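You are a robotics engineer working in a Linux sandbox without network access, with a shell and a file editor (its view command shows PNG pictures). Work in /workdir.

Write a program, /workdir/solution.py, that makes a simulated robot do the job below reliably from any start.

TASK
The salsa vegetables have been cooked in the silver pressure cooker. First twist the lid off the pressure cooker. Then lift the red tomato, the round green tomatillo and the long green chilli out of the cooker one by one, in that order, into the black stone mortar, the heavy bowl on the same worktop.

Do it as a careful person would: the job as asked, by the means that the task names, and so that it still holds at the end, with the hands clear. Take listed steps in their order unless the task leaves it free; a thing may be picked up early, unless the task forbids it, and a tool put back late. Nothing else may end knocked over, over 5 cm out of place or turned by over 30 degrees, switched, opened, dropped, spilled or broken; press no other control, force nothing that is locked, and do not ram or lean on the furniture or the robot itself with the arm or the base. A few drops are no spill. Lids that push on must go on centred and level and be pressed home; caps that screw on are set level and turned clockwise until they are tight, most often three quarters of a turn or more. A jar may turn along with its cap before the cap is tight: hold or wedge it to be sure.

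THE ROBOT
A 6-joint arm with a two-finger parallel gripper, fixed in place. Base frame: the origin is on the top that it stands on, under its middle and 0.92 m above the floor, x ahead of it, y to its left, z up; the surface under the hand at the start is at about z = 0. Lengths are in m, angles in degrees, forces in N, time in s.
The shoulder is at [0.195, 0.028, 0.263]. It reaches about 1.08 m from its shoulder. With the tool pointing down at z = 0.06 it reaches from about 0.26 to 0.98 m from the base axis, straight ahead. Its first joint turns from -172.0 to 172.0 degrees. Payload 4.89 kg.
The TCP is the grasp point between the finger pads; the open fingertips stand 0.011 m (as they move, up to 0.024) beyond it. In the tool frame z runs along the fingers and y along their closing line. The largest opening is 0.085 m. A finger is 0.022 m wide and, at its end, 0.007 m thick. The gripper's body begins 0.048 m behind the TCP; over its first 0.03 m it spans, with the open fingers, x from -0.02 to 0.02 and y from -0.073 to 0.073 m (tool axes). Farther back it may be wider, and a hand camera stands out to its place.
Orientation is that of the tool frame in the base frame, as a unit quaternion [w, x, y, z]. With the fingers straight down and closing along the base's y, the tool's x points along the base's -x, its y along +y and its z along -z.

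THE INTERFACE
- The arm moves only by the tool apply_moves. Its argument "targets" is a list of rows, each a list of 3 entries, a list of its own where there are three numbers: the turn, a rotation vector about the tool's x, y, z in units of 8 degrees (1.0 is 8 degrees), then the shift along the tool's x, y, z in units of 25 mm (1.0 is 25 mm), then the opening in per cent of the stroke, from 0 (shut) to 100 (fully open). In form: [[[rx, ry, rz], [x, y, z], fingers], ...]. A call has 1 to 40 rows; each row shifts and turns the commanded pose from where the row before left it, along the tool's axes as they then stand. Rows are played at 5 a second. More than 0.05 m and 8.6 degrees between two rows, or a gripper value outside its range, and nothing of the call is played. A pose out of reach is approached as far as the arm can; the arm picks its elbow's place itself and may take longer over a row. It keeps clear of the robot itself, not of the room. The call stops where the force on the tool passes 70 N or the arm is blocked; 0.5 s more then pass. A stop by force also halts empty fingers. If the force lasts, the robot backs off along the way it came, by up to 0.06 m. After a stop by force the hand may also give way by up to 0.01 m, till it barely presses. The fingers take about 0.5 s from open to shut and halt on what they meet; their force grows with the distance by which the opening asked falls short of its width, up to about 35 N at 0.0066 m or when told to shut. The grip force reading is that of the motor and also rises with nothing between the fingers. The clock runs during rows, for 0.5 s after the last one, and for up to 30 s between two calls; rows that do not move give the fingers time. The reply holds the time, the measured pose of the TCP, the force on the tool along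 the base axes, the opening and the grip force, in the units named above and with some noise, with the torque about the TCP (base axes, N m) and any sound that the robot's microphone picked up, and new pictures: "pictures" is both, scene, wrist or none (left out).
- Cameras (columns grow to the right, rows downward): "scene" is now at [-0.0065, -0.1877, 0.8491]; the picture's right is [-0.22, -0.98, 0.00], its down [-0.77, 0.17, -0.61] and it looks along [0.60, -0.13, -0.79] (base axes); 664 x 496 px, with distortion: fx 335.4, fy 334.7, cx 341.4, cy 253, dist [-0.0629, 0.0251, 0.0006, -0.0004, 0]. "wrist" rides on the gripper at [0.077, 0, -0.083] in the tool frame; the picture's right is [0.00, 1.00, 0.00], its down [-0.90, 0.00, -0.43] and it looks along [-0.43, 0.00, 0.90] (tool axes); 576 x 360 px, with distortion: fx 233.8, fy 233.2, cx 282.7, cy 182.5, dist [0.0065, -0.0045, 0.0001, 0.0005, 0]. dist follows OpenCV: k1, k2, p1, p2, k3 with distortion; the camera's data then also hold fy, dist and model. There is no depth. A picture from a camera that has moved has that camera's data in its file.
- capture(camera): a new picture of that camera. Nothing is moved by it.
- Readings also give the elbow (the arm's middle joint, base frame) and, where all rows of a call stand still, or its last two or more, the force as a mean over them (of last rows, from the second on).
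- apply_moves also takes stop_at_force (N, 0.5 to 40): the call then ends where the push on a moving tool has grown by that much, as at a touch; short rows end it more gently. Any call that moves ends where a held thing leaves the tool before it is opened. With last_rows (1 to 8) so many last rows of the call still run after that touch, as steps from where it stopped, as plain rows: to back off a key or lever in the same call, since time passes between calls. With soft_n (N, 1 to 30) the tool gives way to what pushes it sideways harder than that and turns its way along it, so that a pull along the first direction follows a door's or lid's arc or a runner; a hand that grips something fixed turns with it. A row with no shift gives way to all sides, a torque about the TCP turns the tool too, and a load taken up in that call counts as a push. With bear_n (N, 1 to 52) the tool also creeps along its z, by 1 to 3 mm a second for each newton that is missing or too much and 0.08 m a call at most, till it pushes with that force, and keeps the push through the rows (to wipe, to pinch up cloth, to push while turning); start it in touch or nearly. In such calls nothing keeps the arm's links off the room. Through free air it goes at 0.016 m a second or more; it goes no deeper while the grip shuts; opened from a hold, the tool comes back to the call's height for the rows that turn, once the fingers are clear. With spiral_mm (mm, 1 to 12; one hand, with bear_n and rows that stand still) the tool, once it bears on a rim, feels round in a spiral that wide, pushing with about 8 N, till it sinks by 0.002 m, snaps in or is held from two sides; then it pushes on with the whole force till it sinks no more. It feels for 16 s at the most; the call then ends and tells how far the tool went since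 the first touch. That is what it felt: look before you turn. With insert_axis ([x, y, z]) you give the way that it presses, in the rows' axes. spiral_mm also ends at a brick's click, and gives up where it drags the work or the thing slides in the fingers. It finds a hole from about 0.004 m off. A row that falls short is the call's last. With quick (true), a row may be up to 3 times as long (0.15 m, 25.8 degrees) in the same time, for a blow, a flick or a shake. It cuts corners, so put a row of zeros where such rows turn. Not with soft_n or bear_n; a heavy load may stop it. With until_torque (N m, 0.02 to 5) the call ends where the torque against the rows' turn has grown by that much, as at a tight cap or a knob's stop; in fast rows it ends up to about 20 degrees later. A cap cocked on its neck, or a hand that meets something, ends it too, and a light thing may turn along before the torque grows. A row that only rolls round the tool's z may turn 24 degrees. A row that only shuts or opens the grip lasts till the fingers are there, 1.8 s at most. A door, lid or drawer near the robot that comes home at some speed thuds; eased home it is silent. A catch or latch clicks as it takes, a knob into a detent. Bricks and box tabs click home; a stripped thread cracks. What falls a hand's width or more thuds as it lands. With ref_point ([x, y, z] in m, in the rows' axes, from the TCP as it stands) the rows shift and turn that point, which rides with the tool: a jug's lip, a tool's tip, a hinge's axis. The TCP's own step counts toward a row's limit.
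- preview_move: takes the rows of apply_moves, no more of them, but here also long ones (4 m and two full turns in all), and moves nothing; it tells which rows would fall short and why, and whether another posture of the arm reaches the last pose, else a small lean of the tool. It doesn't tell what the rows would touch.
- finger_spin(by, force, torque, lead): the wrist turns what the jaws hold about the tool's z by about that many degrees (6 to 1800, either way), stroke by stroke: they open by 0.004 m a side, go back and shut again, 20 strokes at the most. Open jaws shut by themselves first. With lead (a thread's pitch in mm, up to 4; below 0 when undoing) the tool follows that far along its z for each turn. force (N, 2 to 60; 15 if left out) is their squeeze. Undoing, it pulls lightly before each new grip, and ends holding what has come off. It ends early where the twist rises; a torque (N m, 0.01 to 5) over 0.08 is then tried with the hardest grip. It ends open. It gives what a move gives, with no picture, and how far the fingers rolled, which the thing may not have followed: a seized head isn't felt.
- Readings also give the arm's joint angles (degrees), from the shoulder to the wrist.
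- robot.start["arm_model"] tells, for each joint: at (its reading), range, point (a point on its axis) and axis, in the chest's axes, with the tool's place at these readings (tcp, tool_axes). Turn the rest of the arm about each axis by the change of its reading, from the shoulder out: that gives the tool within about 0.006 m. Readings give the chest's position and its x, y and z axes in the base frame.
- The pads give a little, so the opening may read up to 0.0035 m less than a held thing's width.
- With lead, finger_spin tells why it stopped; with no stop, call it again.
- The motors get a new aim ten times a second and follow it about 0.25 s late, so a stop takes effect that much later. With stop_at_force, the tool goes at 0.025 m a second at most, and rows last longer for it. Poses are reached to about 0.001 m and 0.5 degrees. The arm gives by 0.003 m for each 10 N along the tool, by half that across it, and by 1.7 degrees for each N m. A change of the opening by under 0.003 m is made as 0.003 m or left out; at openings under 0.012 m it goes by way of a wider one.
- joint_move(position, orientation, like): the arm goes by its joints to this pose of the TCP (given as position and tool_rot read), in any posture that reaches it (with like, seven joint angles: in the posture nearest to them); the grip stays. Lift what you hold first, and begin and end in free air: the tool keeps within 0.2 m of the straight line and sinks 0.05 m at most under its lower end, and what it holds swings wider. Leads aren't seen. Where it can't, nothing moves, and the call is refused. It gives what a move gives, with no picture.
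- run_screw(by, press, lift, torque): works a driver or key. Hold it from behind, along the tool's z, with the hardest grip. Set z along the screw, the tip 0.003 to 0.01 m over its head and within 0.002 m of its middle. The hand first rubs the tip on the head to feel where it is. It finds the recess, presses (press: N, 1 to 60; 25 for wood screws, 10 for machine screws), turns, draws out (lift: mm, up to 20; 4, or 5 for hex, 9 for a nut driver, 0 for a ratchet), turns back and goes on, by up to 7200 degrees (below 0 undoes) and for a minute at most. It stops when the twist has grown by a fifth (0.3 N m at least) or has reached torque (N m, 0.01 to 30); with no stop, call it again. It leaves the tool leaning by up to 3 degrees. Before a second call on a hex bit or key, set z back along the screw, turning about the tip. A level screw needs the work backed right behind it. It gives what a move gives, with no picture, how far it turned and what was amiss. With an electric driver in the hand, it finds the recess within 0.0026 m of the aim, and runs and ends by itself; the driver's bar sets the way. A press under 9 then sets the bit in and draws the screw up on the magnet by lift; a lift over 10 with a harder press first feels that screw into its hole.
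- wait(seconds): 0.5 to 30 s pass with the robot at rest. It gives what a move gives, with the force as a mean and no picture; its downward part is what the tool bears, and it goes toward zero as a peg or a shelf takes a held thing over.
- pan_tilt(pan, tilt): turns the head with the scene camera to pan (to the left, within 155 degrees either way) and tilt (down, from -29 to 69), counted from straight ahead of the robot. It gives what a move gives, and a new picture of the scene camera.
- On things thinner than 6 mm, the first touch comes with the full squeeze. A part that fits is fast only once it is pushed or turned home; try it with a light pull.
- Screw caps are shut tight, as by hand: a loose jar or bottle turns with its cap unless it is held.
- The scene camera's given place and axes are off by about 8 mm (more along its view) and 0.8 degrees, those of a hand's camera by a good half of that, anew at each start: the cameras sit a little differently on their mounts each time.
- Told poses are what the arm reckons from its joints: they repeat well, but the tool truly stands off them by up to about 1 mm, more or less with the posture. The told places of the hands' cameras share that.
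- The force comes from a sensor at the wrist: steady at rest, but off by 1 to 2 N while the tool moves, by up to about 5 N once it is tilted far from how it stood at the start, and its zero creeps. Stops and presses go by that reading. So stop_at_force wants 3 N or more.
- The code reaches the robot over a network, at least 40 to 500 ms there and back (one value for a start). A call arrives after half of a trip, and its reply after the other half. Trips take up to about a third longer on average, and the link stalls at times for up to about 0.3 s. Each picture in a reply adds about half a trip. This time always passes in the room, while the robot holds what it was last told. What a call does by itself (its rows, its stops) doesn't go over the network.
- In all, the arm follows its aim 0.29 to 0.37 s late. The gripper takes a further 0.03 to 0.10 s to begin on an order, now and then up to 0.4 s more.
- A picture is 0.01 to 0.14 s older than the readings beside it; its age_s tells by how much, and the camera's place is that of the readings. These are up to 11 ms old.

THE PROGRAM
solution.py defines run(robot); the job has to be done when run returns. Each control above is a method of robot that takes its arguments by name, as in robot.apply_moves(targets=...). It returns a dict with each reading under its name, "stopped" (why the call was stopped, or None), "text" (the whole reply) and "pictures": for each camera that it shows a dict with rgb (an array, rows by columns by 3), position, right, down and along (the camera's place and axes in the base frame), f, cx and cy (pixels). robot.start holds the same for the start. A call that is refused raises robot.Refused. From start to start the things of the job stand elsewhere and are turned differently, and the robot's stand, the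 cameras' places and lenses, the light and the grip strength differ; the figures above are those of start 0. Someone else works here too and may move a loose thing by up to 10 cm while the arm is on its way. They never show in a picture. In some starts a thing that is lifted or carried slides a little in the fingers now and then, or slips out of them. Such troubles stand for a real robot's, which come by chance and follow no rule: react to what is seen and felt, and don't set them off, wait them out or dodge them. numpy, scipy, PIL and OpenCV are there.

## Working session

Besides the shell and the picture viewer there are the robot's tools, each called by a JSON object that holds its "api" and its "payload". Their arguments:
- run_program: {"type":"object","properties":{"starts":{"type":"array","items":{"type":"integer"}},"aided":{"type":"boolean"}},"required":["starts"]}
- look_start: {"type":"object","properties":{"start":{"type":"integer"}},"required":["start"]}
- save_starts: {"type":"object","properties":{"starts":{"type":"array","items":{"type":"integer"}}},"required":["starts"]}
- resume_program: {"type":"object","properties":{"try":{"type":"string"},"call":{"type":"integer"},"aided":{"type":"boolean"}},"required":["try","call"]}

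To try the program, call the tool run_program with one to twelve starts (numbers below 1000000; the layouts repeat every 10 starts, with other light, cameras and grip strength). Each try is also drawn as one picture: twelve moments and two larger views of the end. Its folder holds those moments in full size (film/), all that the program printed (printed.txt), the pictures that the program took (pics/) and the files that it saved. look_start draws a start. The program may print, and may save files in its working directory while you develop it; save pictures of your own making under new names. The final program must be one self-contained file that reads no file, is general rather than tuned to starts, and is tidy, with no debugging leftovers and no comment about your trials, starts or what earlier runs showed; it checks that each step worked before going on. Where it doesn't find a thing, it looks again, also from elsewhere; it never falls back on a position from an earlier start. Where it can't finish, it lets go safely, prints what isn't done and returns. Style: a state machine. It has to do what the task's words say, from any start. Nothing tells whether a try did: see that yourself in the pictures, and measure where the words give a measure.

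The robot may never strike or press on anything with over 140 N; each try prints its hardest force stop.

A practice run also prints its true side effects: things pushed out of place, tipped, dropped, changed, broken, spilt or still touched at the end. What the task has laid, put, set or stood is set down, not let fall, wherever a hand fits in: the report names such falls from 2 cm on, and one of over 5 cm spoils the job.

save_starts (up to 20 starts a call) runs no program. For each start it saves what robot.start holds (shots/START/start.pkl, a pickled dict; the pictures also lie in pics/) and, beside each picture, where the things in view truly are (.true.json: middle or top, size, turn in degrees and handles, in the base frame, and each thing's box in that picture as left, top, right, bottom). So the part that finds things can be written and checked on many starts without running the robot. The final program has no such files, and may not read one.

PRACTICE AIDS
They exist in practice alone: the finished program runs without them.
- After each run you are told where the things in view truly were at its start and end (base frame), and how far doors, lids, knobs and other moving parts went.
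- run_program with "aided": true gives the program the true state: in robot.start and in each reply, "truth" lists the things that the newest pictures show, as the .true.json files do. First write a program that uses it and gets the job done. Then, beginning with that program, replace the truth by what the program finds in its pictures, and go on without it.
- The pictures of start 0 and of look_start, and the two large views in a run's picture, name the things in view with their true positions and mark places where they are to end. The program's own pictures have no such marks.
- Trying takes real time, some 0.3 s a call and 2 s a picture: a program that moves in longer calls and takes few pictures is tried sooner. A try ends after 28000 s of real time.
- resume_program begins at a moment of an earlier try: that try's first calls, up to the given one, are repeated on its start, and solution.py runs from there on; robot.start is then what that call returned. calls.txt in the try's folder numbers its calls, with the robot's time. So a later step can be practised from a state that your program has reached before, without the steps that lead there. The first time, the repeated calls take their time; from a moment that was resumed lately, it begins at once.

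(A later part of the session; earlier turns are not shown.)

```bash
cd /workdir; cat mk.sh; wc -l src/*.py; cat src/00_head.py src/10_arm.py
```

```text
#!/bin/sh
cd /workdir
if [ "$1" = final ]; then cat src/*.py > solution.py; else cat src/*.py work/dev.py work/trace.py > solution.py; fi
python -m py_compile solution.py && rm -rf __pycache__
  226 src/00_head.py
  151 src/10_arm.py
  138 src/20_eye.py
  251 src/30_find.py
  192 src/40_plan.py
  462 src/50_job.py
 1420 total
"""Twist the lid off the pressure cooker and move the three vegetables into the mortar.

The hand camera is calibrated on the worktop's grain and then measures everything. The lid
sits tighter on the pot than the pot on the worktop, so the fingers first work the lid's
handle against the pot's handle, then bear on the lid's middle and turn it the rest of the way.
Lengths are in metres, angles in degrees and forces in newtons, all in the robot's base frame,
whose z = 0 is the worktop.
"""
from collections import Counter
from dataclasses import dataclass
from itertools import combinations

import cv2
import numpy as np
from scipy import ndimage
from scipy.optimize import least_squares, minimize
from scipy.spatial.transform import Rotation

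BASE, UP = np.zeros(3), np.array([0.0, 0.0, 1.0])

# The cooker. A wall is a list of (radius, height) up a vessel's inside, from floor to rim.
POT_WALL = ((0.100, 0.006), (0.100, 0.150))
POT_RADIUS, POT_FLOOR, POT_RIM = 0.105, POT_WALL[0][1], POT_WALL[-1][1]
LID_RADIUS, LID_EDGE, LID_DOME = 0.111, 0.160, 0.175
KNOB_MIDDLE, KNOB_TOP, KNOB_WIDTH = 0.192, 0.206, 0.028
HANDLE_WIDTH, HANDLE_THICKNESS, HANDLE_END = 0.028, 0.018, 0.25
LID_HANDLE_Z, POT_HANDLE_Z = 0.168, 0.128
LID_WEIGHT, RESTING_KNOB = 6.0, KNOB_TOP - POT_RIM

# Opening it: where the handles are pinched and how far the hand then leans, the TCP's height
# with spread fingers on the dome, the hand's yaw from the lid's handle that keeps the fingers
# off the valve, and the angle between the handles at which the bayonet lets go.
PINCH_RADIUS, PINCH_ROLLS = 0.14, range(22, 53, 2)
ON_DOME_Z, CLEAR_OF_VALVE = 0.188, 30.0
RELEASE_GAP = 36.0

# The mortar.
MORTAR_WALL = ((0.050, 0.044), (0.068, 0.064), (0.078, 0.100))
MORTAR_RADIUS, MORTAR_FLOOR, MORTAR_RIM = 0.100, MORTAR_WALL[0][1], MORTAR_WALL[-1][1]

# The hand: its widest opening, its camera's place in it and how far from the base it gets.
STROKE, CAMERA_AT, REACH = 0.085, np.array([0.077, 0.0, -0.083]), 1.0

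# The full squeeze of the strongest jaws, and the squeeze below which the jaws hold nothing.
STRONG_GRIP, SLACK_GRIP = 44.0, 0.8

# Heights of the camera for close and wide views, and of the TCP when empty and when loaded.
CLOSE_VIEW, WIDE_VIEW = 0.45, 0.57
TRAVEL_Z, CARRY_Z = 0.33, 0.26

# The least merit of a grasp in the pot; with less, the vegetable is first raked off the wall.
SURE_GRASP = 0.0025


@dataclass(frozen=True)
class Kind:
    """A vegetable's size, the range of its hue (0 is pure green, 120 pure red) and its grip.

    `bite` is the share of its width by which the jaws are sent under it, and `deepest` the limit.
    `squeezes` are the one that is enough to lift it and the one at which it is about to slip.
    With each at its `berth`, beyond and to the left of the mortar's middle, all three fit in.
    """
    name: str
    length: float
    width: float
    height: float
    hues: tuple
    bite: float
    deepest: float
    squeezes: tuple
    berth: tuple


VEGETABLES = (
    Kind("tomato", 0.072, 0.048, 0.046, (92, 130), 0.056, 0.007, (2.6, 0.9), (0.024, 0.0)),
    Kind("tomatillo", 0.046, 0.046, 0.040, (24, 56), 0.096, 0.012, (5.0, 3.0), (-0.022, 0.031)),
    Kind("chilli", 0.078, 0.024, 0.025, (-25, 24), 0.138, 0.0096, (5.0, 3.0), (-0.032, -0.020)),
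)


class Setback(Exception):
    """A step did not go as planned; the hand withdraws and looks again."""


class CannotFinish(Exception):
    """There is no safe way to go on."""


# ---------------------------------------------------------------- geometry

def wrap(angle):
    return (angle + 180.0) % 360.0 - 180.0


def heading(angle):
    """Level unit vector(s) at this angle from the base's x."""
    a = np.radians(angle)
    return np.stack([np.cos(a), np.sin(a), np.zeros_like(a)], axis=-1)


def bearing(vector):
    return float(np.degrees(np.arctan2(vector[1], vector[0])))


def level(point, z=0.0):
    return np.array([point[0], point[1], z])


def apart(points, centre):
    """Distance(s) as seen from above."""
    return np.linalg.norm(points[..., :2] - centre[:2], axis=-1)


def turn(rotvec):
    return Rotation.from_rotvec(rotvec, degrees=True).as_matrix()


def hand_down(yaw, pitch=0.0, roll=0.0):
    """Fingers down with the camera behind them as seen along `yaw`.

    `pitch` leans the wrist forwards along `yaw` and `roll` leans it to the left.
    """
    upright = turn(yaw * UP) @ np.diag([-1.0, 1.0, -1.0])
    return upright @ turn([0.0, pitch, 0.0]) @ turn([roll, 0.0, 0.0])


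def lean_and_yaw(rot):
    """Split an orientation into a lean (rotation vector) and the yaw of an upright hand."""
    axis = np.cross(-UP, rot[:, 2])
    angle = np.degrees(np.arctan2(np.linalg.norm(axis), -rot[2, 2]))
    lean = axis / max(np.linalg.norm(axis), 1e-9) * angle
    return lean, bearing(-(turn(-lean) @ rot)[:, 0])


def corners(lower, upper):
    """The eight corners of a solid between two rectangles, each (x0, x1, y0, y1, z)."""
    return np.array([[x, y, z] for x0, x1, y0, y1, z in (lower, upper)
                     for x in (x0, x1) for y in (y0, y1)])


def box(x0, x1, half_y, z0, z1):
    return corners((x0, x1, -half_y, half_y, z0), (x0, x1, -half_y, half_y, z1))


def fingertip_reach(opening):
    """How far the fingertips stand beyond the TCP: the linkage swings them on an arc."""
    return 0.024 - 0.057 * (0.9954 - np.sqrt(1.0 - (opening / 0.114 - 0.096) ** 2))


def finger_parts(opening):
    """Both fingers with their linkage and the palm, as convex parts in the tool frame."""
    half, tip = opening / 2, fingertip_reach(opening)
    elbow_z = np.interp(opening, [0.0, STROKE], [-0.062, -0.090])
    finger = [
        corners((-0.011, 0.011, half, half + 0.007, tip),
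                (-0.011, 0.011, half, half + 0.008, tip - 0.007)),
        corners((-0.011, 0.011, half, half + 0.0135, tip - 0.007),
                (-0.011, 0.011, half, half + 0.0135, tip - 0.038)),
        corners((-0.015, 0.015, half, half + 0.015, tip - 0.038),
                (-0.015, 0.015, half, half + 0.032, tip - 0.045)),
        corners((-0.009, 0.009, half + 0.018, half + 0.032, tip - 0.045),
                (-0.009, 0.009, 0.055, 0.071, elbow_z)),
        corners((-0.018, 0.018, half, half + 0.014, tip - 0.042),
                (-0.020, 0.020, 0.006, 0.020, -0.085)),
    ]
    palm = corners((-0.012, 0.012, -0.020, 0.020, -0.048), (-0.020, 0.020, -0.044, 0.044, -0.090))
    return finger + [part * [1, -1, 1] for part in finger] + [palm]


def hand_points(opening):
    """Points along the edges of the whole hand, with its body and camera, in the tool frame."""
    parts = finger_parts(opening) + [box(0.0, 0.099, 0.014, -0.082, -0.120),
                                     box(-0.055, 0.0, 0.020, -0.087, -0.124),
                                     box(-0.030, 0.030, 0.035, -0.090, -0.220)]
    edges = [(i, i | bit) for i in range(8) for bit in (1, 2, 4) if not i & bit]
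    points = [np.linspace(part[i], part[j], 2 + int(np.linalg.norm(part[j] - part[i]) / 0.008))
              for part in parts for i, j in edges]
    return np.unique(np.vstack(points).round(4), axis=0)


# An obstacle is a function that gives the distance of points from it, below zero inside it.

def vessel(centre, wall):
    """A round vessel as met from within."""
    def gap(points):
        r, z = apart(points, centre), points[..., 2]
        sides = [((r0 - r) * (z1 - z0) + (z - z0) * (r1 - r0)) / np.hypot(r1 - r0, z1 - z0)
                 for (r0, z0), (r1, z1) in zip(wall, wall[1:])]
        return np.maximum(np.min(sides, axis=0), z - wall[-1][1])
    return gap


def drum(centre, radius, top):
    return lambda points: np.maximum(apart(points, centre) - radius, points[..., 2] - top)


def rod(middle, angle, length, radius):
    """A level bar with round ends."""
    def gap(points):
        offset, half = points - middle, max(length / 2 - radius, 0.0)
        along = np.clip(offset @ heading(angle), -half, half)
        return np.linalg.norm(offset - along[..., None] * heading(angle), axis=-1) - radius
    return gap


def handle(root, angle):
    return rod(root + HANDLE_END / 2 * heading(angle), angle, HANDLE_END + 0.01, HANDLE_WIDTH / 2)


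def clearance(points, obstacles):
    """The least distance of each set of points from any obstacle."""
    return np.min([gap(points).min(axis=-1) for gap in obstacles], axis=0)


@dataclass
class Piece:
    """A vegetable as it lies: its middle and the direction of its length."""
    kind: Kind
    centre: np.ndarray
    angle: float

    @property
    def obstacle(self):
        return rod(self.centre, self.angle, self.kind.length, self.kind.width / 2)


# ---------------------------------------------------------------- the arm

class Kinematics:
    """Joint angles for a pose, from the robot's own description of its arm."""

    def __init__(self, start):
        model = start["arm_model"]
        chest, axes = np.array(start["chest position"]), np.array(start["chest axes"]).T
        self.used = [i for i, axis in enumerate(model["axis"]) if np.linalg.norm(axis) > 0.5]
        self.home = np.array(model["at"])[self.used]
        self.range = np.array(model["range"])[self.used]
        self.points = np.array(model["point"])[self.used] @ axes.T + chest
        self.axes = np.array(model["axis"])[self.used] @ axes.T
        self.tcp = axes @ model["tcp"] + chest
        self.tool = axes @ np.array(model["tool_axes"]).T

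    def forward(self, joints):
        rot, shift, lines = np.eye(3), np.zeros(3), []
        steps = turn(self.axes * (joints - self.home)[:, None])
        for point, axis, step in zip(self.points, self.axes, steps):
            lines.append((rot @ point + shift, rot @ axis))
            rot, shift = rot @ step, shift + rot @ (point - step @ point)
        tcp = rot @ self.tcp + shift
        points, axes = np.array(lines).transpose(1, 0, 2)
        return tcp, rot @ self.tool, np.hstack([np.cross(axes, tcp - points), axes]).T

    def solve(self, position, rot):
        """Joint angles in the arm's starting posture, or None if a joint would near its end."""
        joints = self.home.copy()
        joints[0] += wrap(bearing(position - self.points[0]) - bearing(self.tcp - self.points[0]))
        joints[-1] += wrap(joints[0] - self.home[0]
                           - lean_and_yaw(rot)[1] + lean_and_yaw(self.tool)[1])
        for _ in range(40):
            tcp, tool, jacobian = self.forward(joints)
            error = np.r_[position - tcp, Rotation.from_matrix(rot @ tool.T).as_rotvec()]
            if np.abs(error).max() < 3e-4:
                joints[-1] = wrap(joints[-1])
                margin = np.array([5, 5, 12, 5, 5, 3])
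                inside = (joints > self.range[:, 0] + margin) & (joints < self.range[:, 1] - margin)
                return joints if inside.all() else None
            step = np.linalg.solve(jacobian.T @ jacobian + 1e-5 * np.eye(6), jacobian.T @ error)
            joints += np.degrees(step) / max(1.0, np.abs(step).max() / 0.3)
        return None


class Arm:
    """Absolute moves on top of the robot's relative rows."""

    def __init__(self, robot):
        self.robot = robot
        self.kinematics = Kinematics(robot.start)
        self.reading = robot.start
        self.aim = self.position, self.rot
        self.grip = 100.0

    @property
    def position(self):
        return np.array(self.reading["position"], float)

    @property
    def rot(self):
        w, x, y, z = self.reading["tool_rot"]
        return Rotation.from_quat([x, y, z, w]).as_matrix()

    @property
    def force(self):
        return np.array(self.reading["ft_force"], float)

    @property
    def width(self):
        return float(self.reading["width"])

    @property
    def squeeze(self):
        return float(self.reading["grip_force"])

    def reaches(self, position, rot):
        return self.kinematics.solve(position, rot) is not None

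    def follow(self, poses, pressing=False, **options):
        """Play poses as rows. Returns why the robot stopped early, or None.

        The rows count from the commanded pose, which is kept in `aim`. It is taken from the
        readings again wherever the two part, unless the hand is knowingly pressing on something.
        """
        for first in range(0, len(poses), 40):
            rows, (position, rot) = [], self.aim
            for goal, goal_rot in poses[first:first + 40]:
                spin = Rotation.from_matrix(rot.T @ goal_rot).as_rotvec(degrees=True)
                rows.append([(spin / 8.0).tolist(), (rot.T @ (goal - position) / 0.025).tolist(),
                             self.grip])
                position, rot = goal, goal_rot
            self.reading = self.robot.apply_moves(targets=rows, **options)
            stopped = self.reading["stopped"]
            askew = np.degrees(Rotation.from_matrix(rot.T @ self.rot).magnitude())
            astray = np.linalg.norm(position - self.position) > 0.002 or askew > 1.0
            if stopped or (astray and not pressing):
                position, rot = self.position, self.rot
            self.aim = position, rot
            if stopped:
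                return stopped
        return None

    def line(self, goal, goal_rot=None, step=0.03, spin=7.5):
        """Poses along a straight line, turning the way round that the last joint allows."""
        position, rot = self.aim
        goal = np.array(goal, float)
        goal_rot = rot if goal_rot is None else goal_rot
        (lean, yaw), (goal_lean, goal_yaw) = lean_and_yaw(rot), lean_and_yaw(goal_rot)
        swing = wrap(goal_yaw - yaw)
        joints = self.kinematics.solve(goal, goal_rot) if abs(swing) > 3.0 else None
        if joints is not None:
            change = joints - np.array(self.reading["joint angles"])[self.kinematics.used]
            swing += 360.0 * round((change[0] - change[-1] - swing) / 360.0)
        count = int(np.ceil(max(np.linalg.norm(goal - position) / step, 1.0,
                                (abs(swing) + np.linalg.norm(goal_lean - lean)) / spin)))
        return [(position + (goal - position) * k,
                 turn(lean + (goal_lean - lean) * k) @ hand_down(yaw + swing * k))
                for k in np.arange(1, count + 1) / count]

    def move(self, goal, goal_rot=None, step=0.03, spin=7.5):
        """Go through free air and check the arrival."""
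        goal_rot = self.aim[1] if goal_rot is None else goal_rot
        for _ in range(3):
            poses = self.line(goal, goal_rot, step, spin)
            stopped = self.follow(poses + poses[-1:])
            if stopped and "left the tool" not in stopped:
                raise Setback("the hand was stopped on its way")
            if not stopped and np.linalg.norm(self.aim[0] - goal) < 1e-6:
                return
        if np.linalg.norm(self.position - goal) > 0.005:
            raise Setback("the hand did not get where it was sent")

    def feel(self, goal, force, step=0.003):
        """Go slowly towards `goal`; True if something was touched on the way."""
        return self.follow(self.line(goal, step=step), stop_at_force=force) is not None

    def rise(self, z, step=0.03):
        if self.aim[0][2] < z - 0.002:
            self.move(level(self.aim[0], z), step=step)

    def set_fingers(self, opening, rows=2, pressing=False):
        self.grip = float(np.clip(100.0 * opening / STROKE, 0.0, 100.0))
        self.follow([self.aim] * rows, pressing=pressing)

    def rest(self):
        """The force on the tool, as a mean while it stands still."""
        self.reading = self.robot.wait(seconds=0.5)
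        return self.force
```

```bash
cd /workdir; cat src/50_job.py
```

```text
# ---------------------------------------------------------------- the job

# Wide views as (target, camera height, yaw). The yaws vary for the sake of the calibration.
SURVEY_VIEWS = [(reach * heading(angle), WIDE_VIEW, angle + swing) for reach, angle, swing in
                ((0.62, -40, -15), (0.48, -15, 45), (0.70, 12, 0), (0.50, -8, -35))]
FURTHER_VIEWS = [(reach * heading(angle), WIDE_VIEW, angle) for reach, angle in
                 ((0.78, -30.0), (0.45, -30.0), (0.60, -65.0), (0.45, 15.0), (0.65, 40.0))]

# Stands for the lid as the thing in the hand.
LID = object()


class Job:
    """The state machine: each state is a method that acts, checks and returns the next state."""

    def __init__(self, robot):
        self.robot = robot
        self.arm = Arm(robot)
        self.eye = Eye(robot, self.arm)
        self.wide_pictures = []
        self.white = self.grid = self.bare = None
        self.cooker = self.mortar = None
        self.lid_handle = self.pot_handle = None
        self.gap_needed = RELEASE_GAP
        self.lid_pose, self.lid_rooms, self.lid_searches = None, [], 4
        self.lid_astray = self.lid_off = False
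        self.held, self.full_grip = None, STRONG_GRIP
        self.failed, self.tries = [], Counter()
        self.waiting, self.in_mortar = list(VEGETABLES), {}

    def run(self):
        state, visits = self.survey, Counter()
        try:
            while state is not None:
                step = state.__name__, len(self.waiting)
                visits[step] += 1
                if visits[step] > 14:
                    raise CannotFinish(f"the step '{step[0]}' keeps failing")
                try:
                    state = state()
                except (Setback, self.robot.Refused) as setback:
                    print(f"Setback in '{step[0]}': {setback}.")
                    state = self.withdraw
            print("Done: the lid is off and the tomato, tomatillo and chilli are in the mortar.")
        except CannotFinish as reason:
            self.let_go()
            left = ["take the lid off"] * (not self.lid_off)
            left += [f"put the {kind.name} into the mortar" for kind in self.waiting]
            print(f"Stopped, because {reason}. Not done: {', '.join(left)}.")

    # ---- looking

    def centre_on(self, finder, name, near, other, yaw):
        """Find a vessel, from further off if need be; returns its place and a close picture."""
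        views = [(near, CLOSE_VIEW, yaw), (near, WIDE_VIEW, yaw + 35.0),
                 (near, WIDE_VIEW, yaw - 35.0)] + SURVEY_VIEWS + FURTHER_VIEWS
        for target, height, facing in views:
            for _ in range(3):
                picture = self.eye.look(target, height, facing)
                centre = finder(picture, other)
                if centre is None:
                    break
                if height == CLOSE_VIEW and apart(centre, target) < 0.03:
                    return centre, picture
                target, height, facing = centre, CLOSE_VIEW, yaw
        raise CannotFinish(f"the {name} is not to be found")

    def survey(self):
        """Look over the worktop, calibrate the camera and find the cooker and the mortar."""
        self.arm.rise(TRAVEL_Z + 0.1)
        for views in [SURVEY_VIEWS] + [[view] for view in FURTHER_VIEWS]:
            self.wide_pictures += [self.eye.look(*view) for view in views]
            mount = calibrate(self.wide_pictures)
            if mount is None:
                continue
            self.eye.mount = mount
            for picture in self.wide_pictures:
                picture.set_mount(mount)
                mortar = find_mortar(picture, None)
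                if mortar is not None:
                    stone = stone_colour(picture, mortar)
                    self.mortar, self.white = mortar, stone - stone.mean()
            for picture in self.wide_pictures if self.mortar is not None else []:
                self.cooker = find_cooker(picture, self.mortar)
                if self.cooker is not None:
                    return self.map_worktop
        raise CannotFinish("the cooker and the mortar are not both to be found")

    def map_worktop(self):
        self.grid, pictures = Grid((self.cooker + self.mortar) / 2, 0.65, 0.003), self.wide_pictures
        self.bare = np.any([bare_worktop(self.grid, picture, pictures[i + 1:])
                            for i, picture in enumerate(pictures[:-1])], axis=0)
        return self.inspect_cooker

    def known_obstacles(self):
        obstacles = [drum(self.cooker, POT_RADIUS, POT_RIM),
                     drum(self.mortar, MORTAR_RADIUS, MORTAR_RIM)]
        if self.pot_handle is not None:
            obstacles.append(handle(level(self.cooker, POT_HANDLE_Z), self.pot_handle))
        return obstacles + self.lid_obstacles()

    def lid_obstacles(self):
        if self.lid_pose is None:
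            return []
        knob, rot = self.lid_pose
        return [drum(knob, LID_RADIUS, LID_DOME - POT_RIM), drum(knob, LID_RADIUS / 2, knob[2]),
                handle(knob + (LID_HANDLE_Z - KNOB_TOP) * UP, bearing(-rot[:, 0]))]

    # ---- the lid

    def inspect_cooker(self):
        """See how far the lid is turned, and choose what to do about it."""
        yaw = (bearing(self.cooker) if self.lid_handle is None
               else (self.lid_handle + self.pot_handle) / 2)
        self.cooker, picture = self.centre_on(find_cooker, "cooker", self.cooker, self.mortar, yaw)
        if find_open_pot(picture, self.mortar) is not None:
            self.lid_off = True
            return self.fetch
        self.lid_handle, self.pot_handle = find_handles(picture, self.cooker)
        self.lid_pose = level(self.cooker, KNOB_TOP), hand_down(self.lid_handle)
        gap = self.lid_handle - self.pot_handle
        if gap >= self.gap_needed:
            return self.lift_lid if self.lid_rooms else self.find_lid_room
        return self.pinch_handles if gap < pinched_gap(PINCH_ROLLS[-1]) - 7.0 else self.twist_lid

    def pinch_handles(self):
        """Shut the jaws on both handles and lean the hand over, which shears them apart."""
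        arm, gap = self.arm, self.lid_handle - self.pot_handle
        rolls = [roll for roll in PINCH_ROLLS if pinched_gap(roll) >= gap]

        def pose(gap, roll, back=0.0):
            return pinch_pose(self.cooker, self.pot_handle, gap, roll, back)

        arm.grip = 85.0
        arm.move(*pose(gap, rolls[0], 0.15))
        arm.move(*pose(gap, rolls[0], 0.10))
        if arm.feel(pose(gap, rolls[0])[0], 8.0, step=0.005):
            raise Setback("the fingers met something before they were round the handles")
        arm.set_fingers(0.0, rows=3, pressing=True)
        if not 0.022 < arm.width < 0.055:
            raise Setback("the handles are not between the fingers")
        for _ in range(3):
            rolls = [roll for roll in rolls if roll > np.degrees(np.arccos(-arm.aim[1][2, 2])) + 1]
            stopped = arm.follow([pose(pinched_gap(roll), roll) for roll in rolls], pressing=True)
            if not stopped or "left the tool" not in stopped:
                break
        arm.set_fingers(0.064, rows=3, pressing=True)
        arm.move(arm.aim[0] - 0.04 * arm.aim[1][:, 2], step=0.02)
        arm.move(level(arm.aim[0], TRAVEL_Z), hand_down(self.lid_handle))
        return self.inspect_cooker

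    def twist_lid(self):
        """Bear on the dome with spread fingers, which holds the pot fast, and turn the lid."""
        arm = self.arm
        still_to_go = self.gap_needed + 14.0 - (self.lid_handle - self.pot_handle)
        arm.grip = 100.0
        arm.move(level(self.cooker, KNOB_TOP + 0.05), hand_down(self.lid_handle + CLEAR_OF_VALVE))
        touched = (arm.feel(level(self.cooker, ON_DOME_Z + 0.012), 5.0, step=0.005)
                   or arm.feel(level(self.cooker, ON_DOME_Z - 0.012), 4.0, step=0.002))
        if not touched or abs(arm.position[2] - ON_DOME_Z) > 0.007:
            raise Setback("the fingers did not land on the lid's dome")
        arm.follow([arm.aim] * 8, bear_n=50.0)
        position, rot = arm.aim
        arm.follow([(position, turn(angle * UP) @ rot)
                    for angle in np.arange(2.0, still_to_go + 1.0, 2.0)], bear_n=50.0)
        arm.rise(arm.position[2] + 0.04, step=0.01)
        return self.inspect_cooker

    def find_lid_room(self):
        """Choose bare worktop for the lid, and confirm it in a fresh picture."""
        grid, bare, pictures = self.grid, self.bare, self.wide_pictures
        passable = bare | (apart(grid.flat, self.cooker) < LID_RADIUS + 0.07)
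        for angle in (self.pot_handle, self.lid_handle):
            passable |= handle(self.cooker, angle)(grid.flat) < 0.045

        def rooms(bare):
            return plan_lid_rooms(self.arm, grid, bare, passable, self.cooker, self.lid_handle)

        views = [(spot + 0.05 * heading(angle), WIDE_VIEW, angle) for spot, angle in rooms(bare)]
        for view in views + SURVEY_VIEWS + FURTHER_VIEWS:
            picture = self.eye.look(*view)
            bare = bare_worktop(grid, picture, pictures)
            passable |= bare
            self.lid_rooms = rooms(bare)
            if self.lid_rooms:
                return self.inspect_cooker
            pictures.append(picture)
        raise CannotFinish("there is no room on the worktop for the lid")

    def lift_lid(self):
        """Take the lid by its knob, after a small trial lift that shows whether it is free."""
        arm, (knob, rot) = self.arm, self.lid_pose
        arm.grip = 65.0
        arm.move(level(knob - 0.05 * rot[:, 2], CARRY_Z + 0.03), rot)
        arm.move(knob - 0.05 * rot[:, 2])
        self.reach_for("knob", knob - 0.001 * rot[:, 2])
        unloaded, seat = arm.rest()[2], arm.aim[0]
        arm.set_fingers(0.0, rows=4)
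        if abs(arm.width - KNOB_WIDTH) > 0.006:
            raise Setback("the knob is not between the fingers")
        arm.move(seat + 0.009 * UP, step=0.002)
        if unloaded - arm.rest()[2] > 1.7 * LID_WEIGHT:
            arm.move(seat, step=0.002)
            self.gap_needed = self.lid_handle - self.pot_handle + 4.0
            raise Setback("the lid is still locked")
        self.held, self.full_grip = LID, arm.squeeze
        self.lid_astray, self.gap_needed = True, -np.inf
        return self.lay_lid_down

    def lay_lid_down(self):
        """Carry the lid to the first of its places; a further try takes the next one."""
        spot, angle = self.lid_rooms[0]
        self.carry(level(self.arm.aim[0], KNOB_TOP + 0.045), step=0.01)
        self.carry(level(spot, KNOB_TOP + 0.045), hand_down(angle))
        self.lid_rooms.append(self.lid_rooms.pop(0))
        self.set_down(level(spot, RESTING_KNOB), 0.025, LID_WEIGHT + 2.0)
        self.lid_astray = False
        self.lid_pose = level(spot, RESTING_KNOB), hand_down(angle)
        return self.inspect_cooker

    def recover_lid(self):
        """See where the lid has fallen, and take it up again unless it lies on the worktop."""
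        self.lid_searches -= 1
        side = bearing(self.lid_rooms[0][0] - self.cooker)
        near = self.cooker + 0.13 * heading(side)
        for first in (135.0, 110.0):
            pictures = [self.eye.look(near, CLOSE_VIEW, side + first + swing, aslant=0.15)
                        for swing in (0.0, 45.0, 90.0)]
            self.lid_pose = find_fallen_lid(pictures, near)
            if self.lid_pose is not None:
                if self.lid_pose[0][2] > RESTING_KNOB + 0.02 and self.arm.reaches(*self.lid_pose):
                    return self.lift_lid
                break
        self.lid_astray = False
        return self.inspect_cooker

    # ---- holding things

    def reach_for(self, name, goal):
        """Bring the open fingers round a thing; a touch just short of it is what it lies on."""
        arm = self.arm
        back = (arm.aim[0] - goal) / np.linalg.norm(arm.aim[0] - goal)
        if arm.feel(goal + 0.012 * back, 6.0, step=0.005) or arm.feel(goal, 4.0, step=0.002):
            if (arm.position - goal) @ back > 0.006:
                raise Setback(f"the hand met something on its way to the {name}")
            arm.move(arm.position + 0.0025 * back)

    def check_hold(self):
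        """Take up slack if the held thing has slid, and give it up if it is gone."""
        arm = self.arm
        if self.held is LID:
            holding = arm.width > KNOB_WIDTH / 2
        else:
            least = self.held.kind.squeezes[1]
            if arm.squeeze < least:
                arm.rest()
            for _ in range(2):
                if arm.squeeze < least:
                    arm.set_fingers(arm.grip / 100.0 * STROKE - 0.0032)
            holding = arm.squeeze >= SLACK_GRIP
        if not holding:
            self.held = None
            raise Setback("the load slipped out of the fingers")

    def carry(self, goal, rot=None, step=0.02):
        for _ in range(4):
            stopped = self.arm.follow(self.arm.line(goal, rot, step, spin=6.0))
            self.check_hold()
            if not stopped:
                return
            if "left the tool" not in stopped:
                break
        raise Setback("the load was stopped on its way")

    def set_down(self, goal, highest, force):
        """Lower the load until it rests, at most `highest` above `goal`, and let go of it."""
        arm = self.arm
        touched = (arm.feel(goal + (highest + 0.005) * UP, force + 2.0, step=0.005)
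                   or arm.feel(goal - 0.012 * UP, force, step=0.002))
        self.check_hold()
        if not touched or arm.position[2] > goal[2] + highest:
            self.failed.append(arm.aim)
            raise Setback("the load did not come to rest where it should")
        arm.set_fingers(arm.width + 0.010)
        self.held = None
        arm.rise(arm.aim[0][2] + 0.05, step=0.008)

    def grip_gently(self, kind, span):
        """Close just so far that the vegetable pushes back, and never so far as to crush it.

        The jaws make no small steps, so each tighter try begins from a wider opening.
        """
        arm = self.arm
        opening = span * (1.0 - kind.bite * np.clip(STRONG_GRIP / self.full_grip, 1.0, 1.45))
        tightest = (span if span == kind.length else kind.width) - kind.deepest
        for _ in range(12):
            arm.set_fingers(opening)
            touching = arm.reading["stopped"] or arm.width > opening + 0.001
            arm.rest()
            if arm.squeeze >= kind.squeezes[0]:
                return
            touching = touching or arm.squeeze > SLACK_GRIP
            if opening == tightest and not touching:
                break
            opening = max(opening - (0.0007 if touching else 0.0024), tightest)
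            arm.set_fingers(opening + 0.008)
        raise Setback(f"the {kind.name} is not between the fingers")

    # ---- the vegetables

    def fetch(self):
        """Look into the pot for the next vegetable and lift it out."""
        kind = self.waiting[0]
        for swing in (0.0, 40.0):
            self.cooker, picture = self.centre_on(find_open_pot, "open pot", self.cooker,
                                                  self.mortar, bearing(self.cooker) + swing)
            pieces = find_pieces(picture, self.white, self.cooker, POT_WALL[0][0], POT_FLOOR)
            if kind not in pieces:
                continue
            self.tries[kind] += 1
            grasp = plan_grasp(self.arm, kind, pieces, POT_FLOOR,
                               [vessel(self.cooker, POT_WALL)], self.failed)
            # Every fourth try does the other thing, in case the usual one gets nowhere.
            if grasp is None or (grasp.merit < SURE_GRASP) != (self.tries[kind] % 4 == 0):
                return self.rake_inwards(pieces[kind])
            return self.pick(pieces[kind], grasp)
        return self.search_worktop

    def rake_inwards(self, piece):
        """Run one finger down the pot's wall behind a vegetable, and draw it to the middle."""
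        arm, opening = self.arm, piece.kind.width + 0.007
        (position, rot), drawn_in = plan_rake(arm, piece, self.cooker, opening)
        outwards = heading(bearing(piece.centre - self.cooker))
        arm.grip = 100.0 * opening / STROKE
        arm.move(level(position, CARRY_Z + 0.04), rot)
        if arm.feel(position + 0.020 * UP, 5.0, step=0.005):
            raise Setback(f"the hand met something on its way to the {piece.kind.name}")
        if arm.feel(arm.aim[0] + 0.012 * outwards, 3.0, step=0.001):
            arm.move(arm.aim[0] - 0.001 * outwards)
        arm.feel(level(arm.aim[0], position[2]), 3.0, step=0.001)
        arm.follow(arm.line(*drawn_in, step=0.002, spin=1.0), stop_at_force=5.0)
        arm.rise(arm.aim[0][2] + 0.05, step=0.008)
        return self.fetch

    def search_worktop(self):
        """The next vegetable is in neither vessel: look for it on the worktop."""
        kind = self.waiting[0]
        between = [(point, CLOSE_VIEW, bearing(point))
                   for point in np.linspace(self.cooker, self.mortar, 4)]
        for target, height, yaw in between + SURVEY_VIEWS + FURTHER_VIEWS:
            pieces = find_pieces(self.eye.look(target, height, yaw), self.white, target, 0.4, 0.0)
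            if kind not in pieces:
                continue
            near = level(pieces[kind].centre)
            pieces = find_pieces(self.eye.look(near, CLOSE_VIEW, bearing(near)),
                                 self.white, near, 0.1, 0.0)
            if kind in pieces and apart(near, self.mortar) < MORTAR_RADIUS:
                return self.check_mortar
            if kind in pieces and apart(near, self.cooker) > POT_RADIUS:
                inside = self.grid.margin(self.bare)
                clutter = [lambda points: 0.004 + 0.1 * np.maximum(inside(points), -0.07)]
                grasp = plan_grasp(self.arm, kind, pieces, 0.0,
                                   self.known_obstacles() + clutter, self.failed)
                if grasp is None:
                    raise CannotFinish(f"there is no room to grip the {kind.name}")
                return self.pick(pieces[kind], grasp)
        raise CannotFinish(f"the {kind.name} is not to be found")

    def pick(self, piece, grasp):
        """Grip a vegetable and carry it off. The grasp counts as failed until it has lifted."""
        arm, kind = self.arm, piece.kind
        self.failed.append((grasp.position, grasp.rot))
        bare = np.all([self.bare] + [gap(self.grid.flat) > 0.02 for gap in self.lid_obstacles()], 0)
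        route = plan_route(self.grid, bare, level(grasp.position), self.mortar)
        arm.grip = 100.0 * grasp.opening / STROKE
        arm.move(level(grasp.position, CARRY_Z + 0.04), grasp.rot)
        arm.move(level(grasp.position, CARRY_Z))
        self.reach_for(kind.name, grasp.position)
        self.grip_gently(kind, grasp.span)
        if kind.width + 0.004 < arm.width < kind.length - 0.0075:
            raise Setback(f"the {kind.name} sits askew in the fingers")
        self.held = Load(kind, (piece.centre - arm.position) @ arm.rot,
                         by_ends=arm.width > kind.width + 0.004)
        self.carry(arm.aim[0] + 0.03 * UP, step=0.006)
        self.failed.pop()
        self.carry(level(arm.aim[0], CARRY_Z))
        for corner in route:
            self.carry(level(corner, CARRY_Z), hand_down(bearing(corner)), step=0.025)
        return self.deliver

    def deliver(self):
        """Bring the vegetable over the mortar, look where there is room and lay it there."""
        arm, load = self.arm, self.held
        self.carry(level(arm.aim[0], max(CARRY_Z, arm.aim[0][2])))
        for z in (CARRY_Z, CARRY_Z, CARRY_Z + 0.1, CARRY_Z + 0.1, CARRY_Z + 0.15, CARRY_Z):
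            yaw = bearing(self.mortar)
            self.carry(level(self.mortar, z) + 0.015 * heading(yaw), hand_down(yaw))
            picture = self.eye.picture()
            picture.hide(arm.position + load.outline @ arm.rot.T)
            mortar = find_mortar(picture, self.cooker, least=0.3)
            if mortar is not None:
                shift, self.mortar = apart(mortar, self.mortar), mortar
                if shift < 0.01:
                    break
                self.in_mortar = {}
        else:
            raise Setback("the mortar is not below the hand")
        others = {**self.pieces_in_mortar(picture), **self.in_mortar}
        others.pop(load.kind, None)
        spot, rot = plan_set_down(arm, load, self.mortar, others.values(), self.failed)
        self.carry(level(spot, CARRY_Z - 0.05), rot)
        self.set_down(level(spot, load.tcp_height(MORTAR_FLOOR)), 0.049, 3.0)
        return self.check_mortar

    def pieces_in_mortar(self, picture):
        return find_pieces(picture, self.white, self.mortar, MORTAR_RADIUS, MORTAR_FLOOR)

    def check_mortar(self):
        """See which vegetables lie in the mortar."""
        self.in_mortar = {}
        for swing in (0.0, 40.0):
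            self.mortar, picture = self.centre_on(find_mortar, "mortar", self.mortar, self.cooker,
                                                  bearing(self.mortar) + swing)
            self.in_mortar.update(self.pieces_in_mortar(picture))
            if all(kind in self.in_mortar or kind in self.waiting[1:] for kind in VEGETABLES):
                break
        self.waiting = [kind for kind in VEGETABLES if kind not in self.in_mortar]
        return self.fetch if self.waiting else None

    # ---- when something has gone wrong

    def withdraw(self):
        """Go on with a load, or get the empty hand clear and start again from looking."""
        arm = self.arm
        if self.held is not None:
            return self.lay_lid_down if self.held is LID else self.deliver
        if arm.aim[0][2] < CARRY_Z:
            if arm.squeeze > SLACK_GRIP:
                arm.set_fingers(arm.width + 0.02)
            if apart(arm.position, self.cooker) > POT_RADIUS and arm.rot[2, 2] > -0.95:
                arm.move(arm.aim[0] - 0.03 * arm.aim[1][:, 2], step=0.01)
            arm.rise(CARRY_Z, step=0.015)
        if self.cooker is None or self.mortar is None:
            return self.survey
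        if self.lid_astray and self.lid_searches:
            return self.recover_lid
        return self.check_mortar if self.lid_off else self.inspect_cooker

    def let_go(self):
        """Set any load down where it is, and lift the hand clear."""
        arm = self.arm
        try:
            if self.held is not None:
                arm.feel(level(arm.aim[0], 0.015), 3.0)
            arm.set_fingers(arm.width + 0.012)
            arm.rise(TRAVEL_Z, step=0.015)
        except (Setback, self.robot.Refused) as setback:
            print(f"The hand could not be lifted clear: {setback}.")


def run(robot):
    Job(robot).run()
```

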